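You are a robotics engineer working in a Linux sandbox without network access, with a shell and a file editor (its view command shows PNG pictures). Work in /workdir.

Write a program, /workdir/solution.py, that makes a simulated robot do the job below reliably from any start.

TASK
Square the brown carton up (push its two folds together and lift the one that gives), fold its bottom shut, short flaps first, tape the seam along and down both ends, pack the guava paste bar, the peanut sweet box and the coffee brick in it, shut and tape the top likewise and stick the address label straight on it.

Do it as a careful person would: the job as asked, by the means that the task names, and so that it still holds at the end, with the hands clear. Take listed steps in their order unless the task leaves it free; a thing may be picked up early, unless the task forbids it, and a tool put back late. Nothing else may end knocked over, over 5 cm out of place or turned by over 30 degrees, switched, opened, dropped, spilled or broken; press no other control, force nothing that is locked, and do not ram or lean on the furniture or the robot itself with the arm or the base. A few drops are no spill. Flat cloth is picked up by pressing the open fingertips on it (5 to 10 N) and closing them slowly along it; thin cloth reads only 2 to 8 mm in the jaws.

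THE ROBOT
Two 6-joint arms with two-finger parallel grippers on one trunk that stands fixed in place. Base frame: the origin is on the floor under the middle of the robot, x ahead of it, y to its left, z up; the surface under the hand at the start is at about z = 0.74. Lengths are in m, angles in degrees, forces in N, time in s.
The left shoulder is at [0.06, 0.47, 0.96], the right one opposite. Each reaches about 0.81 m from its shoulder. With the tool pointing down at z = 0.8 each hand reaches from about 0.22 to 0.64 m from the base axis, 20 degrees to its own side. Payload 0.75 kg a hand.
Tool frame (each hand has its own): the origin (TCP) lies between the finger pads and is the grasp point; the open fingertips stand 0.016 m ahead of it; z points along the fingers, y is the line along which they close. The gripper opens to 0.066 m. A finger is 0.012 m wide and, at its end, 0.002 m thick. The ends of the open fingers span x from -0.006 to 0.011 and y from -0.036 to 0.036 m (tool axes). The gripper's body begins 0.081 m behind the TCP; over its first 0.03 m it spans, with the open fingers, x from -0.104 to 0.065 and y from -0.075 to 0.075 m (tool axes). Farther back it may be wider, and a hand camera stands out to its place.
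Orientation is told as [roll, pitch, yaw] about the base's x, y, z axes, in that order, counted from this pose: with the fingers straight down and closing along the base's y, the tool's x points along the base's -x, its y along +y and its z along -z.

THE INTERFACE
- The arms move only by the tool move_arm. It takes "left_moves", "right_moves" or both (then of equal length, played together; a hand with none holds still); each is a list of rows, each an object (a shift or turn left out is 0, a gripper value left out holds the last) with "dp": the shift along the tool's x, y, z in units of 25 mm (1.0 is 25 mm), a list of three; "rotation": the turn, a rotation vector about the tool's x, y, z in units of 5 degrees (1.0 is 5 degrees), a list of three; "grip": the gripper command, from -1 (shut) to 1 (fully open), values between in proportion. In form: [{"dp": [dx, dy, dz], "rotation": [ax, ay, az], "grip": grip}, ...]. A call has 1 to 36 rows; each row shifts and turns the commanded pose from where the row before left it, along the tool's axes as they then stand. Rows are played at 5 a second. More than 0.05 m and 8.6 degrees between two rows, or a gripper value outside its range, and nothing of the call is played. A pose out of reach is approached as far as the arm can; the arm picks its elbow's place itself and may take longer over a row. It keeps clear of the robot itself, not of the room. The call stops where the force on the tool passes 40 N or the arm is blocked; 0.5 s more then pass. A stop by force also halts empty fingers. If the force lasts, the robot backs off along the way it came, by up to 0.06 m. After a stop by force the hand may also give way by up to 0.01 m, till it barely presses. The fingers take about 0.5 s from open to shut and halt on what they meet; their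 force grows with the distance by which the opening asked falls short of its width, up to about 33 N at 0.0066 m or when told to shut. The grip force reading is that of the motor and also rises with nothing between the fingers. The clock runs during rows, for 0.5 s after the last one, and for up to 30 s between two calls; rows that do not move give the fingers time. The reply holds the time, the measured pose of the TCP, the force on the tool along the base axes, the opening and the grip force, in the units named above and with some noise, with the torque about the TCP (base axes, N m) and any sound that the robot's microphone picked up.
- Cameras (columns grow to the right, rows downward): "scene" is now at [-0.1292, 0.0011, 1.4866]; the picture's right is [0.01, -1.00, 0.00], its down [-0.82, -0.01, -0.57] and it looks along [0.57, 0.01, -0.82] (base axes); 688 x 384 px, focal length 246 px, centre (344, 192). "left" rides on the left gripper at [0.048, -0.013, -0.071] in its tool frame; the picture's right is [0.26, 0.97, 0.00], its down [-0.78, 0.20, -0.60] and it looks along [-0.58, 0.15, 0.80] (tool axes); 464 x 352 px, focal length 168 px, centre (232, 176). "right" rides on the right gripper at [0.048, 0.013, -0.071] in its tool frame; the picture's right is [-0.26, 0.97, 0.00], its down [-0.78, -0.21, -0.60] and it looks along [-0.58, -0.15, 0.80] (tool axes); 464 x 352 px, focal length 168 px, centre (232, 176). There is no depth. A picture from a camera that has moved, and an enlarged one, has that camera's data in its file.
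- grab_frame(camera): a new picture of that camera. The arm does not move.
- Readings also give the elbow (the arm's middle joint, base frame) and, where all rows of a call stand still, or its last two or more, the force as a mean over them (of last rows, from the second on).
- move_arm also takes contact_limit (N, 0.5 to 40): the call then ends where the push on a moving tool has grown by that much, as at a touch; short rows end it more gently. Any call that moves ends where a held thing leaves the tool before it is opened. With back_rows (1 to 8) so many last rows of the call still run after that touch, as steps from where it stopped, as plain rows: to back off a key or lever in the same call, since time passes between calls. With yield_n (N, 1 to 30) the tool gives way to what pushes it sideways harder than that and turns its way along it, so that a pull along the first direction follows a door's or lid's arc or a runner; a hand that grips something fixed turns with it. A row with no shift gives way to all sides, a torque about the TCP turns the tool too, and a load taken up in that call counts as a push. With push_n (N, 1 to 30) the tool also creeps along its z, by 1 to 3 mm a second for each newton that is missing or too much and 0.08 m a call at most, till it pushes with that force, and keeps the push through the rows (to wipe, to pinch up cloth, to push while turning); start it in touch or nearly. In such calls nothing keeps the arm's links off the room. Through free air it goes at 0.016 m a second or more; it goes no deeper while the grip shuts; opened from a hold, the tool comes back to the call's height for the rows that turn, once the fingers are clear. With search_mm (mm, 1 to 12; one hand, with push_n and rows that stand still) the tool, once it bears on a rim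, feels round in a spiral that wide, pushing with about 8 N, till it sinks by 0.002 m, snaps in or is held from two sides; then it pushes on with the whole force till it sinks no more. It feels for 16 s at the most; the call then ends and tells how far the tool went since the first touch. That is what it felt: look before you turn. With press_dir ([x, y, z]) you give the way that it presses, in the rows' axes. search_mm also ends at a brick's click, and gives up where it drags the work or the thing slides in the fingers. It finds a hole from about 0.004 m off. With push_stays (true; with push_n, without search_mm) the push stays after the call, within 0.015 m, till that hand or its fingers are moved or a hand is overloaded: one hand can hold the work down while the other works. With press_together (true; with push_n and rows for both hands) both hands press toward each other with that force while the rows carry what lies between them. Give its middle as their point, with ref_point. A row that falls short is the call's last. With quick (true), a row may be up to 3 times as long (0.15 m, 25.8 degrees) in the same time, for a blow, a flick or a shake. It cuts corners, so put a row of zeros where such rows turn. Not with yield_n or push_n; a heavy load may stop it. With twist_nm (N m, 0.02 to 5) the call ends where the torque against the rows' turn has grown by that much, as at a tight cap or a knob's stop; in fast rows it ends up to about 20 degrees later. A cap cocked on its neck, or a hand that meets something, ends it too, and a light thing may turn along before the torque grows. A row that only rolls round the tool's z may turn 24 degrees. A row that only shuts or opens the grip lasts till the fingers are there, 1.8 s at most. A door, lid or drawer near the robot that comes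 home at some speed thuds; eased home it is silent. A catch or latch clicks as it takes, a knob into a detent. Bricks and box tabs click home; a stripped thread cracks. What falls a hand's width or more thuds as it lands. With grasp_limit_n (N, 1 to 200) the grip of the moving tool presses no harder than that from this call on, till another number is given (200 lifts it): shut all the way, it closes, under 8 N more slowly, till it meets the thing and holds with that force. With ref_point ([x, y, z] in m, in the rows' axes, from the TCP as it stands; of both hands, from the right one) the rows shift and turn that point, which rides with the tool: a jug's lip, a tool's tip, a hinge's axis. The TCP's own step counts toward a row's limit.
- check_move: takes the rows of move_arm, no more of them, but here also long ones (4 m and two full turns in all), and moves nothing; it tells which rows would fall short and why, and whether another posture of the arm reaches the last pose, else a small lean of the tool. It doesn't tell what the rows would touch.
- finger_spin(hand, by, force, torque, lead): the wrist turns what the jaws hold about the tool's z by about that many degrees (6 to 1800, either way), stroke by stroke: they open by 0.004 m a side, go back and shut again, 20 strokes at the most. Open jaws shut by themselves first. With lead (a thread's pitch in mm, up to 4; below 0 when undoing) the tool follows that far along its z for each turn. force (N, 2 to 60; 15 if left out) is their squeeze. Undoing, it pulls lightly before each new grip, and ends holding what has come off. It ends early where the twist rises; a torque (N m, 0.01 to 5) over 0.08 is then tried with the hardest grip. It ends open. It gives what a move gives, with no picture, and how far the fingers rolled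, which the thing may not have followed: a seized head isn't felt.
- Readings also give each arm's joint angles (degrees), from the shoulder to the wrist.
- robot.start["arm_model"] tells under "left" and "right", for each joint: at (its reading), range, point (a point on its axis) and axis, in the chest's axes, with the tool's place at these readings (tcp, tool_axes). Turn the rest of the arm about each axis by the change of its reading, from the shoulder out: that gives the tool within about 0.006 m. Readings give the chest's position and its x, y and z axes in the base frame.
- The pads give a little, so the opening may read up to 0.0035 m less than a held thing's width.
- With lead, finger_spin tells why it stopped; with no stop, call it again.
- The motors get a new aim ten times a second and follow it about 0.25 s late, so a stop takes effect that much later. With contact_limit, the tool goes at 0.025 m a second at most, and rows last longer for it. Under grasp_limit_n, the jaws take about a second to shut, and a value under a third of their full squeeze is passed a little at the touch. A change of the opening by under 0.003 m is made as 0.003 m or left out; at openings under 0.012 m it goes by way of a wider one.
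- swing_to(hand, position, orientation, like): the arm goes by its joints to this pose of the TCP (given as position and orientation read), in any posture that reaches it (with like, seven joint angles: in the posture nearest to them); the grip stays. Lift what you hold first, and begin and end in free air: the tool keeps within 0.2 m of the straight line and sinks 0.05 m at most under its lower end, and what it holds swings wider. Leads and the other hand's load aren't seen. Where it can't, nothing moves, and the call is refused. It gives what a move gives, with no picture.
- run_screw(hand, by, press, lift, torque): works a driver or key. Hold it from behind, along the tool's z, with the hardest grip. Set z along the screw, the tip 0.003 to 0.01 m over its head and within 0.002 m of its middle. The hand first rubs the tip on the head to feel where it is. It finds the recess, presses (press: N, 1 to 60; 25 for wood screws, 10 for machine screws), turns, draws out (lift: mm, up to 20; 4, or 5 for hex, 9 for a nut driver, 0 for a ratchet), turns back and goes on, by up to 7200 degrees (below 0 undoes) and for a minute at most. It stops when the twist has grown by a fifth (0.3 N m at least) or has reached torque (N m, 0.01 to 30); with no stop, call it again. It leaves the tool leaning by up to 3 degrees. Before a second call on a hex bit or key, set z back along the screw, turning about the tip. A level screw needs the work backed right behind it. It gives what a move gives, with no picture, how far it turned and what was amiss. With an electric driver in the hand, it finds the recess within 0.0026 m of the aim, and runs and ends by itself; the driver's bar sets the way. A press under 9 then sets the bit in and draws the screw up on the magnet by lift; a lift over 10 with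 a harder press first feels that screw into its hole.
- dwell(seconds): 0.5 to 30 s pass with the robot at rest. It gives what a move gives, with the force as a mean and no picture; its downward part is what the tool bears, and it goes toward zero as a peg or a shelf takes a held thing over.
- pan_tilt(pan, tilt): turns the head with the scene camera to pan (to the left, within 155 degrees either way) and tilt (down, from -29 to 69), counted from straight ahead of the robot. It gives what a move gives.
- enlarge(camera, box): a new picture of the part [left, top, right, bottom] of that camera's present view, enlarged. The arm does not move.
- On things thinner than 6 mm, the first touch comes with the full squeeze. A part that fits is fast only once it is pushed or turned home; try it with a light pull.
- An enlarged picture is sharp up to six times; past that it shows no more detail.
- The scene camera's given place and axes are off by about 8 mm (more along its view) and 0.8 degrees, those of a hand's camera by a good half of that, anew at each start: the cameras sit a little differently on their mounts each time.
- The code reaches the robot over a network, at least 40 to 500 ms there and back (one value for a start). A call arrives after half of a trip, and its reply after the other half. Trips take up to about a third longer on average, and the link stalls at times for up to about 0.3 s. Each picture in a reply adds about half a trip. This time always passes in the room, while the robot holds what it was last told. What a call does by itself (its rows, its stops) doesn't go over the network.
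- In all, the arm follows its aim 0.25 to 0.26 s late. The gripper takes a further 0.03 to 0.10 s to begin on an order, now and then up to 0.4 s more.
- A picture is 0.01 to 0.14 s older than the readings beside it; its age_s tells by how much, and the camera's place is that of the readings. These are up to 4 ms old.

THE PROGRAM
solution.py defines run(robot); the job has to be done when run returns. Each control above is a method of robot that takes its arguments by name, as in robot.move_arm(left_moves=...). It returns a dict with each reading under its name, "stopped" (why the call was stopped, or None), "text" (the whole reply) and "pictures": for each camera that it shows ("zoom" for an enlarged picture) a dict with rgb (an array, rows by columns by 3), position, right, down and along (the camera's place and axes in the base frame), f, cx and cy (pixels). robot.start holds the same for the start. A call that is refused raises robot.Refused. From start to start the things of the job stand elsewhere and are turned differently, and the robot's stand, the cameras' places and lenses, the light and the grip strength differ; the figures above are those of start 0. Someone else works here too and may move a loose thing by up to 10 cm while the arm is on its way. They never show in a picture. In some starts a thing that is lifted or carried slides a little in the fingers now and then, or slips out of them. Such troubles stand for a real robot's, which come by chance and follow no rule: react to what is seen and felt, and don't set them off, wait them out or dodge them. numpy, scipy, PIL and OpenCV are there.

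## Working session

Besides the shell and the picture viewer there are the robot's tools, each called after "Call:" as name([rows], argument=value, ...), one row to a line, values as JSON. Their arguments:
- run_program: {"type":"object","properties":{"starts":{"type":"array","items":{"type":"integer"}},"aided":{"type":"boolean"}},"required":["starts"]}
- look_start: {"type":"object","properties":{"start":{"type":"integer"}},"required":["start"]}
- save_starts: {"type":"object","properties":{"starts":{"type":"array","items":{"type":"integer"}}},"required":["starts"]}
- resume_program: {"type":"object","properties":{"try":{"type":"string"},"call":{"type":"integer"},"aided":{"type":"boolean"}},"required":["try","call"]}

Start 0 reads:
clock: 0.0
left_position: [0.4127, 0.2888, 1.0543]
left_orientation: [0.4, 0.8, -0.1]
left_force: [0.7, 0.7, 0.0]
left_moment: [-0.01, 0.02, -0.03]
left_gripper_width: 0.066
left_grip_force: 0.2
left_joint angles: [27.2, 7.8, 0.0, 81.3, 0.0, 91.9, 27.0]
left_elbow: [0.1491, 0.4251, 1.2491]
right_position: [0.2887, -0.0116, 1.0472]
right_orientation: [-0.9, 0.4, 0.2]
right_force: [0.1, -1.0, 0.5]
right_moment: [0.0, -0.01, -0.01]
right_gripper_width: 0.066
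right_grip_force: 0.0
right_joint angles: [63.5, 36.8, 0.0, 37.3, 0.0, 106.9, 63.2]
right_elbow: [0.1609, -0.267, 1.165]
chest position: [0.0001, 0.0, 0.9601]
chest axes: [[1.0, 0.0, 0.0], [0.0, 1.0, 0.0], [0.0, 0.0, 1.0]]
head pan, tilt: [0.8, 55.3]
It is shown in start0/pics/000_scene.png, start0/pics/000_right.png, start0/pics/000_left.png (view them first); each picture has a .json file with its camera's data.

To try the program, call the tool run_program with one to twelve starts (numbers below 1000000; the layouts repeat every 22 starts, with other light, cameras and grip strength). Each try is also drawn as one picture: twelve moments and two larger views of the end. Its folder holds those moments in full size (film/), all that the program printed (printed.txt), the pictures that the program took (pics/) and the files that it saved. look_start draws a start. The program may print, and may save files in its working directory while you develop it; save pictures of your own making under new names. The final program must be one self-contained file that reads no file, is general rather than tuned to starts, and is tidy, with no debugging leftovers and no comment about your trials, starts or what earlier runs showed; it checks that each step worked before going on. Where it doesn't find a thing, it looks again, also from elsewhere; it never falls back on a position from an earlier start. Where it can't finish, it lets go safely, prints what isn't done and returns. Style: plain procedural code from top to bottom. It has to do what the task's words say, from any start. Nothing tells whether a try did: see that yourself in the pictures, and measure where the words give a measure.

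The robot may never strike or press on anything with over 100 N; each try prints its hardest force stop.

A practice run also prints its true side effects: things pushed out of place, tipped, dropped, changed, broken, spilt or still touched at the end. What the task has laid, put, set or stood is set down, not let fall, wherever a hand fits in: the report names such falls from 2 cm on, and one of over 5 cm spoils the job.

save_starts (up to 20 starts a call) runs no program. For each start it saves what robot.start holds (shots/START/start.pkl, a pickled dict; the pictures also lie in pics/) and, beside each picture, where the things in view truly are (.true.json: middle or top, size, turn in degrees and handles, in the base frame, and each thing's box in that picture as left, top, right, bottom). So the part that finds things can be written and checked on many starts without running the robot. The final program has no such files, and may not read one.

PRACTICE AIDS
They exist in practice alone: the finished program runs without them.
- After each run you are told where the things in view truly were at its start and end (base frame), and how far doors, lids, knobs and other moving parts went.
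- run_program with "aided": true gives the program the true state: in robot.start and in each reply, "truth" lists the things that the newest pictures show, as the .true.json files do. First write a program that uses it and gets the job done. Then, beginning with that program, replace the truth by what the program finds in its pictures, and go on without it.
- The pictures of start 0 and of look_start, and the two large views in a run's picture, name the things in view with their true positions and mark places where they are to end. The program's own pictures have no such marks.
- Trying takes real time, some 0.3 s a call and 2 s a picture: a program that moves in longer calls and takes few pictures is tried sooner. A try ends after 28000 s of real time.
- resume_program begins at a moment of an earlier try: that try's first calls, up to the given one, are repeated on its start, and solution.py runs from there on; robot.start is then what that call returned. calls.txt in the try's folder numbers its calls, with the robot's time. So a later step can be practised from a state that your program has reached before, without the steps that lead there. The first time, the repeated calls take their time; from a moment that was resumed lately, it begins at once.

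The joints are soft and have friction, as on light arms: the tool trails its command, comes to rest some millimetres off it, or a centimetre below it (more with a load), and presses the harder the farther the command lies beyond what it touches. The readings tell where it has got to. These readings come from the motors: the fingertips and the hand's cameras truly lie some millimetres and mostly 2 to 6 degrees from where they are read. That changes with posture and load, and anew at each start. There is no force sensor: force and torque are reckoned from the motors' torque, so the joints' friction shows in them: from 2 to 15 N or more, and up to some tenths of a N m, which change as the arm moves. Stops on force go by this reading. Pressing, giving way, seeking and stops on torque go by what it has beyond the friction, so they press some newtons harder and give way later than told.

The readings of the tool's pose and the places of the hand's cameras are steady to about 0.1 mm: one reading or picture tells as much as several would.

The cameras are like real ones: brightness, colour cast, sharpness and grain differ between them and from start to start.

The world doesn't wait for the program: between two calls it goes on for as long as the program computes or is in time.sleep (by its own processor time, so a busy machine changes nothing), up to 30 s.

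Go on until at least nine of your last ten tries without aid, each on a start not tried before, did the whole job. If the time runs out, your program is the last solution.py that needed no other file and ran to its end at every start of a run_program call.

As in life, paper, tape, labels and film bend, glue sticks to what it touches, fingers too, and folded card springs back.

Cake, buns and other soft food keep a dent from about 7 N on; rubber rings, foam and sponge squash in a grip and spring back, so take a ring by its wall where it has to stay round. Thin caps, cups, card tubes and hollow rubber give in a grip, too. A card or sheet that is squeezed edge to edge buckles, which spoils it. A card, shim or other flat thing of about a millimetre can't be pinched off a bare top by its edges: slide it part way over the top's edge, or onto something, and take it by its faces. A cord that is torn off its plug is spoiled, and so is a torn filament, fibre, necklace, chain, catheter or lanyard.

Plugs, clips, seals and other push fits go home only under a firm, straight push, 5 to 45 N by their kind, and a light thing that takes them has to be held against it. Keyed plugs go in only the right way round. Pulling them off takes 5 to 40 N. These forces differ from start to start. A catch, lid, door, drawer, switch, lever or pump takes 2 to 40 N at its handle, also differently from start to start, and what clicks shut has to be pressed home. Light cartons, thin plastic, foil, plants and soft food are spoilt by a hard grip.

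```bash
cd /workdir; ls -laR . | head -50; nproc; free -g; python3 --version
```

```text
.:
total 16
drwxr-xr-x  4 agent agent 4096 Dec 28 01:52 .
drwxr-xr-x 22 root  root  4096 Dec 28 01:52 ..
drwxr-xr-x  2 agent agent 4096 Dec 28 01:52 pics
drwxr-xr-x  3 agent agent 4096 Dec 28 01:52 start0

./pics:
total 8
drwxr-xr-x 2 agent agent 4096 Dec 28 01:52 .
drwxr-xr-x 4 agent agent 4096 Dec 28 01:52 ..

./start0:
total 12
drwxr-xr-x 3 agent agent 4096 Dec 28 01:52 .
drwxr-xr-x 4 agent agent 4096 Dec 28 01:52 ..
drwxr-xr-x 2 agent agent 4096 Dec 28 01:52 pics

./start0/pics:
total 964
drwxr-xr-x 2 agent agent   4096 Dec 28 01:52 .
drwxr-xr-x 3 agent agent   4096 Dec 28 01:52 ..
-rw-r--r-- 1 agent agent    198 Jan  1  1970 000_left.json
-rw-r--r-- 1 agent agent 267041 Jan  1  1970 000_left.png
-rw-r--r-- 1 agent agent    200 Jan  1  1970 000_right.json
-rw-r--r-- 1 agent agent 291826 Jan  1  1970 000_right.png
-rw-r--r-- 1 agent agent    196 Jan  1  1970 000_scene.json
-rw-r--r-- 1 agent agent 401200 Jan  1  1970 000_scene.png
2
               total        used        free      shared  buff/cache   available
Mem:               3           0           3           0           0           3
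Swap:              0           0           0
Python 3.13.15
```

View /workdir/start0/pics/000_scene.png

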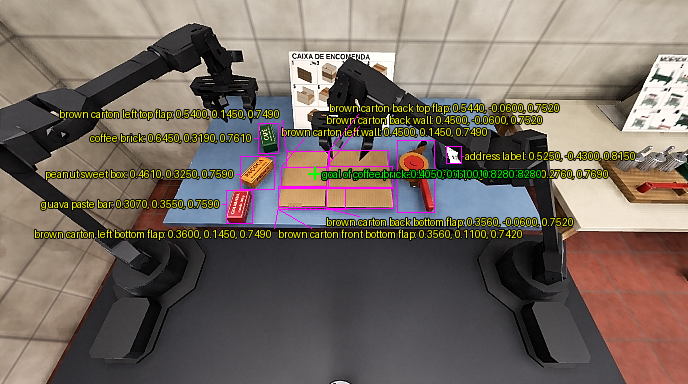

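View /workdir/start0/pics/000_right.png

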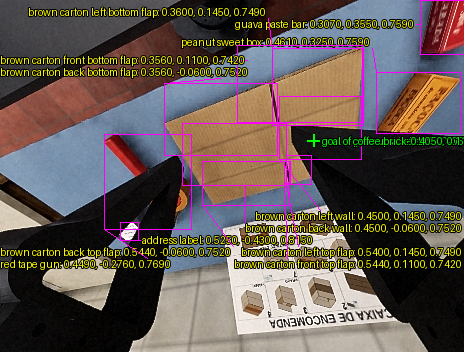

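View /workdir/start0/pics/000_left.png

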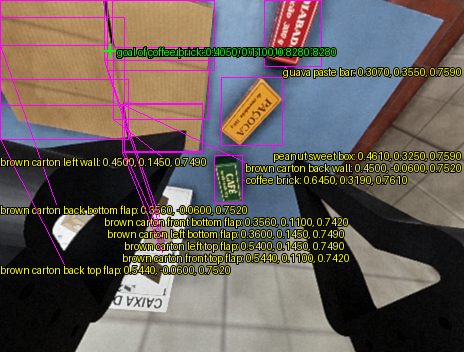

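Call:
save_starts(starts=[0,1,2,3,4,5,6,7,8,9,10,11,12,13,14,15,16,17,18,19])

```text
shots/0: start.pkl, pics/000_scene.true.json, pics/000_right.true.json, pics/000_left.true.json
shots/1: start.pkl, pics/000_scene.true.json, pics/000_right.true.json, pics/000_left.true.json
shots/2: start.pkl, pics/000_scene.true.json, pics/000_right.true.json, pics/000_left.true.json
shots/3: start.pkl, pics/000_scene.true.json, pics/000_right.true.json, pics/000_left.true.json
shots/4: start.pkl, pics/000_scene.true.json, pics/000_right.true.json, pics/000_left.true.json
shots/5: start.pkl, pics/000_scene.true.json, pics/000_right.true.json, pics/000_left.true.json
shots/6: start.pkl, pics/000_scene.true.json, pics/000_right.true.json, pics/000_left.true.json
shots/7: start.pkl, pics/000_scene.true.json, pics/000_right.true.json, pics/000_left.true.json
shots/8: start.pkl, pics/000_scene.true.json, pics/000_right.true.json, pics/000_left.true.json
shots/9: start.pkl, pics/000_scene.true.json, pics/000_right.true.json, pics/000_left.true.json
shots/10: start.pkl, pics/000_scene.true.json, pics/000_right.true.json, pics/000_left.true.json
shots/11: start.pkl, pics/000_scene.true.json, pics/000_right.true.json, pics/000_left.true.json
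shots/12: start.pkl, pics/000_scene.true.json, pics/000_right.true.json, pics/000_left.true.json
shots/13: start.pkl, pics/000_scene.true.json, pics/000_right.true.json, pics/000_left.true.json
shots/14: start.pkl, pics/000_scene.true.json, pics/000_right.true.json, pics/000_left.true.json
shots/15: start.pkl, pics/000_scene.true.json, pics/000_right.true.json, pics/000_left.true.json
shots/16: start.pkl, pics/000_scene.true.json, pics/000_right.true.json, pics/000_left.true.json
shots/17: start.pkl, pics/000_scene.true.json, pics/000_right.true.json, pics/000_left.true.json
shots/18: start.pkl, pics/000_scene.true.json, pics/000_right.true.json, pics/000_left.true.json
shots/19: start.pkl, pics/000_scene.true.json, pics/000_right.true.json, pics/000_left.true.json
```

```bash
cd /workdir; cat start0/pics/*.json; pip list 2>/dev/null
```

```text
{"position": [0.3656, 0.2759, 1.1254], "right": [-0.2538, 0.9672, 0.0118], "down": [0.7849, 0.1988, 0.5869], "along": [0.5652, 0.1583, -0.8096], "f": 167.9, "cx": 232.0, "cy": 176.0, "age_s": 0.087}{"position": [0.2408, 0.0023, 1.1187], "right": [0.2518, 0.9676, -0.0156], "down": [0.7816, -0.1938, 0.5929], "along": [0.5707, -0.1614, -0.8052], "f": 167.9, "cx": 232.0, "cy": 176.0, "age_s": 0.093}{"position": [-0.1292, 0.0011, 1.4866], "right": [0.0144, -0.9999, 0.0], "down": [-0.8216, -0.0118, -0.57], "along": [0.5699, 0.0082, -0.8217], "f": 245.7, "cx": 344.0, "cy": 192.0, "age_s": 0.08}
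```

```bash
cd /workdir; ls shots/0 shots/0/pics; cat shots/0/pics/000_scene.true.json; echo; python3 -c "
import pickle
d=pickle.load(open('shots/0/start.pkl','rb'))
for k,v in d.items():
    if k=='pictures':
        for c,p in v.items(): print(c,{a:(b if a!='rgb' else b.shape) for a,b in p.items()})
    else: print(k,':',v)
"; python3 -c "import numpy,scipy,cv2,PIL;print(numpy.__version__,scipy.__version__,cv2.__version__,PIL.__version__)"; python3 -c "import matplotlib"; python3 -c "import mujoco"
```

```text
shots/0:
pics
start.pkl

shots/0/pics:
000_left.json
000_left.png
000_left.true.json
000_right.json
000_right.png
000_right.true.json
000_scene.json
000_scene.png
000_scene.true.json
{"time_s": 0.0, "things": [{"name": "guava paste bar", "centre": [0.307, 0.355, 0.759], "size": [0.11, 0.055, 0.038], "yaw": 1.0, "tilt": 0, "foot_top_z": [0.74, 0.778], "box": [226, 190, 252, 223]}, {"name": "brown carton inside", "top": [0.405, 0.11, 0.828], "size": [0.228, 0.158], "yaw": -90.0}, {"name": "peanut sweet box", "centre": [0.461, 0.325, 0.759], "size": [0.125, 0.056, 0.038], "yaw": -27.0, "tilt": 0, "foot_top_z": [0.74, 0.778], "box": [240, 156, 274, 189]}, {"name": "coffee brick", "centre": [0.645, 0.319, 0.761], "size": [0.13, 0.057, 0.042], "yaw": 19.0, "tilt": 0, "foot_top_z": [0.74, 0.782], "box": [258, 123, 278, 153]}, {"name": "address label", "centre": [0.525, -0.43, 0.815], "size": [0.076, 0.114, 0.0], "yaw": -90.0, "tilt": 0, "foot_top_z": [0.814, 0.816], "box": [446, 146, 461, 163]}, {"name": "brown carton back bottom flap", "centre": [0.356, -0.06, 0.752], "handles": [[0.321, -0.099, 0.752]], "moves": "turns", "axis": [0.0, -1.0, 0.0], "pivot": [0.399, -0.06, 0.752], "now": 0.0, "shut_open": [90.0, 0.0], "box": [326, 187, 393, 208]}, {"name": "brown carton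 front bottom flap", "centre": [0.356, 0.11, 0.742], "handles": [[0.321, 0.149, 0.742]], "moves": "turns", "axis": [0.0, 1.0, 0.0], "pivot": [0.399, 0.11, 0.742], "now": 0.0, "shut_open": [90.0, 0.0], "box": [278, 188, 345, 209]}, {"name": "brown carton left wall", "centre": [0.45, 0.145, 0.749], "moves": "turns", "axis": [-1.0, 0.0, 0.0], "pivot": [0.45, 0.06, 0.75], "now": 2.0, "shut_open": [90.0, 0.0], "box": [281, 167, 328, 187]}, {"name": "brown carton left bottom flap", "centre": [0.36, 0.145, 0.749], "handles": [[0.325, 0.118, 0.75]], "moves": "turns", "axis": [0.0, -1.0, 0.03], "pivot": [0.403, 0.145, 0.749], "now": 0.0, "shut_open": [90.0, 0.0], "box": [278, 186, 326, 207]}, {"name": "brown carton back wall", "centre": [0.45, -0.06, 0.752], "moves": "turns", "axis": [-1.0, 0.0, 0.0], "pivot": [0.45, -0.18, 0.75], "now": 178.0, "shut_open": [90.0, 0.0], "box": [326, 166, 392, 188]}, {"name": "brown carton left top flap", "centre": [0.54, 0.145, 0.749], "handles": [[0.575, 0.145, 0.749]], "moves": "turns", "axis": [0.0, 1.0, -0.03], "pivot": [0.497, 0.145, 0.749], "now": 0.0, "shut_open": [90.0, 0.0], "box": [286, 151, 328, 167]}, {"name": "brown carton front top flap", "centre": [0.544, 0.11, 0.742], "handles": [[0.579, 0.11, 0.742]], "moves": "turns", "axis": [0.0, -1.0, 0.0], "pivot": [0.501, 0.11, 0.742], "now": 0.0, "shut_open": [90.0, 0.0]}, {"name": "brown carton back top flap", "centre": [0.544, -0.06, 0.752], "handles": [[0.579, -0.06, 0.752]], "moves": "turns", "axis": [0.0, 1.0, 0.0], "pivot": [0.501, -0.06, 0.752], "now": 0.0, "shut_open": [90.0, 0.0], "box": [329, 150, 388, 166]}, {"name": "red tape gun", "centre": [0.449, -0.276, 0.769], "size": [0.307, 0.125, 0.058], "yaw": 2.0, "tilt": 0, "foot_top_z": [0.74, 0.798], "handles": [[0.356, -0.297, 0.769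]], "box": [397, 140, 434, 212]}]}
stopped : None
text : clock: 0.0
left_position: [0.4127, 0.2888, 1.0543]
left_orientation: [0.4, 0.8, -0.1]
left_force: [0.7, 0.7, 0.0]
left_moment: [-0.01, 0.02, -0.03]
left_gripper_width: 0.066
left_grip_force: 0.2
left_joint angles: [27.2, 7.8, 0.0, 81.3, 0.0, 91.9, 27.0]
left_elbow: [0.1491, 0.4251, 1.2491]
right_position: [0.2887, -0.0116, 1.0472]
right_orientation: [-0.9, 0.4, 0.2]
right_force: [0.1, -1.0, 0.5]
right_moment: [0.0, -0.01, -0.01]
right_gripper_width: 0.066
right_grip_force: 0.0
right_joint angles: [63.5, 36.8, 0.0, 37.3, 0.0, 106.9, 63.2]
right_elbow: [0.1609, -0.267, 1.165]
chest position: [0.0001, 0.0, 0.9601]
chest axes: [[1.0, 0.0, 0.0], [0.0, 1.0, 0.0], [0.0, 0.0, 1.0]]
head pan, tilt: [0.8, 55.3]
clock : 0.0
left_position : [0.4127, 0.2888, 1.0543]
left_orientation : [0.4, 0.8, -0.1]
left_force : [0.7, 0.7, 0.0]
left_moment : [-0.01, 0.02, -0.03]
left_gripper_width : 0.066
left_grip_force : 0.2
left_joint angles : [27.2, 7.8, 0.0, 81.3, 0.0, 91.9, 27.0]
left_elbow : [0.1491, 0.4251, 1.2491]
right_position : [0.2887, -0.0116, 1.0472]
right_orientation : [-0.9, 0.4, 0.2]
right_force : [0.1, -1.0, 0.5]
right_moment : [0.0, -0.01, -0.01]
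right_gripper_width : 0.066
right_grip_force : 0.0
right_joint angles : [63.5, 36.8, 0.0, 37.3, 0.0, 106.9, 63.2]
right_elbow : [0.1609, -0.267, 1.165]
chest position : [0.0001, 0.0, 0.9601]
chest axes : [[1.0, 0.0, 0.0], [0.0, 1.0, 0.0], [0.0, 0.0, 1.0]]
head pan, tilt : [0.8, 55.3]
scene {'position': array([-1.2920e-01,  1.1000e-03,  1.4866e+00]), 'right': array([ 0.0144, -0.9999,  0.    ]), 'down': array([-0.8216, -0.0118, -0.57  ]), 'along': array([ 0.5699,  0.0082, -0.8217]), 'f': 245.7, 'cx': 344.0, 'cy': 192.0, 'age_s': 0.08, 'rgb': (384, 688, 3)}
right {'position': array([0.2408, 0.0023, 1.1187]), 'right': array([ 0.2518,  0.9676, -0.0156]), 'down': array([ 0.7816, -0.1938,  0.5929]), 'along': array([ 0.5707, -0.1614, -0.8052]), 'f': 167.9, 'cx': 232.0, 'cy': 176.0, 'age_s': 0.093, 'rgb': (352, 464, 3)}
left {'position': array([0.3656, 0.2759, 1.1254]), 'right': array([-0.2538,  0.9672,  0.0118]), 'down': array([0.7849, 0.1988, 0.5869]), 'along': array([ 0.5652,  0.1583, -0.8096]), 'f': 167.9, 'cx': 232.0, 'cy': 176.0, 'age_s': 0.087, 'rgb': (352, 464, 3)}
arm_model : {'left': {'at': [27.17, 7.78, 0.0, 81.27, 0.0, 91.86, 26.98], 'range': [[-175.0, 175.0], [-104.0, 70.0], [0.0, 0.0], [2.0, 178.0], [-175.0, 175.0], [-105.0, 126.0], [-175.0, 175.0]], 'point': [[0.06, 0.47, -0.048], [0.06, 0.47, 0.0], [0.06, 0.47, 0.0], [0.1486, 0.4245, 0.2892], [0.3265, 0.3332, 0.2925], [0.4155, 0.2876, 0.2942], [0.414, 0.2883, 0.1894]], 'axis': [[0.0, 0.0, -1.0], [0.4566, 0.8897, 0.0], [0.0, 0.0, 0.0], [0.4566, 0.8897, 0.0], [-0.8896, 0.4565, -0.0166], [0.4566, 0.8897, 0.0], [0.0141, -0.0072, 0.9999]], 'slides': [False, False, False, False, False, False, False], 'tcp': [0.4127, 0.289, 0.0944], 'tool_axes': [[-0.9999, 0.0023, 0.0133], [0.0024, 1.0, 0.0072], [-0.0133, 0.0072, -0.9999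]]}, 'right': {'at': [63.49, 36.75, 0.0, 37.34, 0.01, 106.87, 63.2], 'range': [[-175.0, 175.0], [-104.0, 70.0], [0.0, 0.0], [2.0, 178.0], [-175.0, 175.0], [-105.0, 126.0], [-175.0, 175.0]], 'point': [[0.06, -0.47, -0.0481], [0.06, -0.47, 0.0], [0.06, -0.47, 0.0], [0.1614, -0.2667, 0.2047], [0.2473, -0.0946, 0.2595], [0.2902, -0.0085, 0.2869], [0.2894, -0.0101, 0.1822]], 'axis': [[0.0, 0.0, 1.0], [-0.8948, 0.4464, 0.0], [0.0, 0.0, 0.0], [-0.8948, 0.4464, 0.0], [0.4293, 0.8606, 0.274], [-0.8948, 0.4464, 0.0002], [-0.0077, -0.0149, -0.9999]], 'slides': [False, False, False, False, False, False, False], 'tcp': [0.2888, -0.0115, 0.0872], 'tool_axes': [[-1.0, -0.0042, 0.0069], [-0.0043, 0.9999, -0.0149], [-0.0069, -0.0149, -0.9999]]}}
2.3.5 1.16.1 4.12.0 12.3.0Traceback (most recent call last):
  File "<string>", line 1, in <module>
    import matplotlib
ModuleNotFoundError: No module named 'matplotlib'
```

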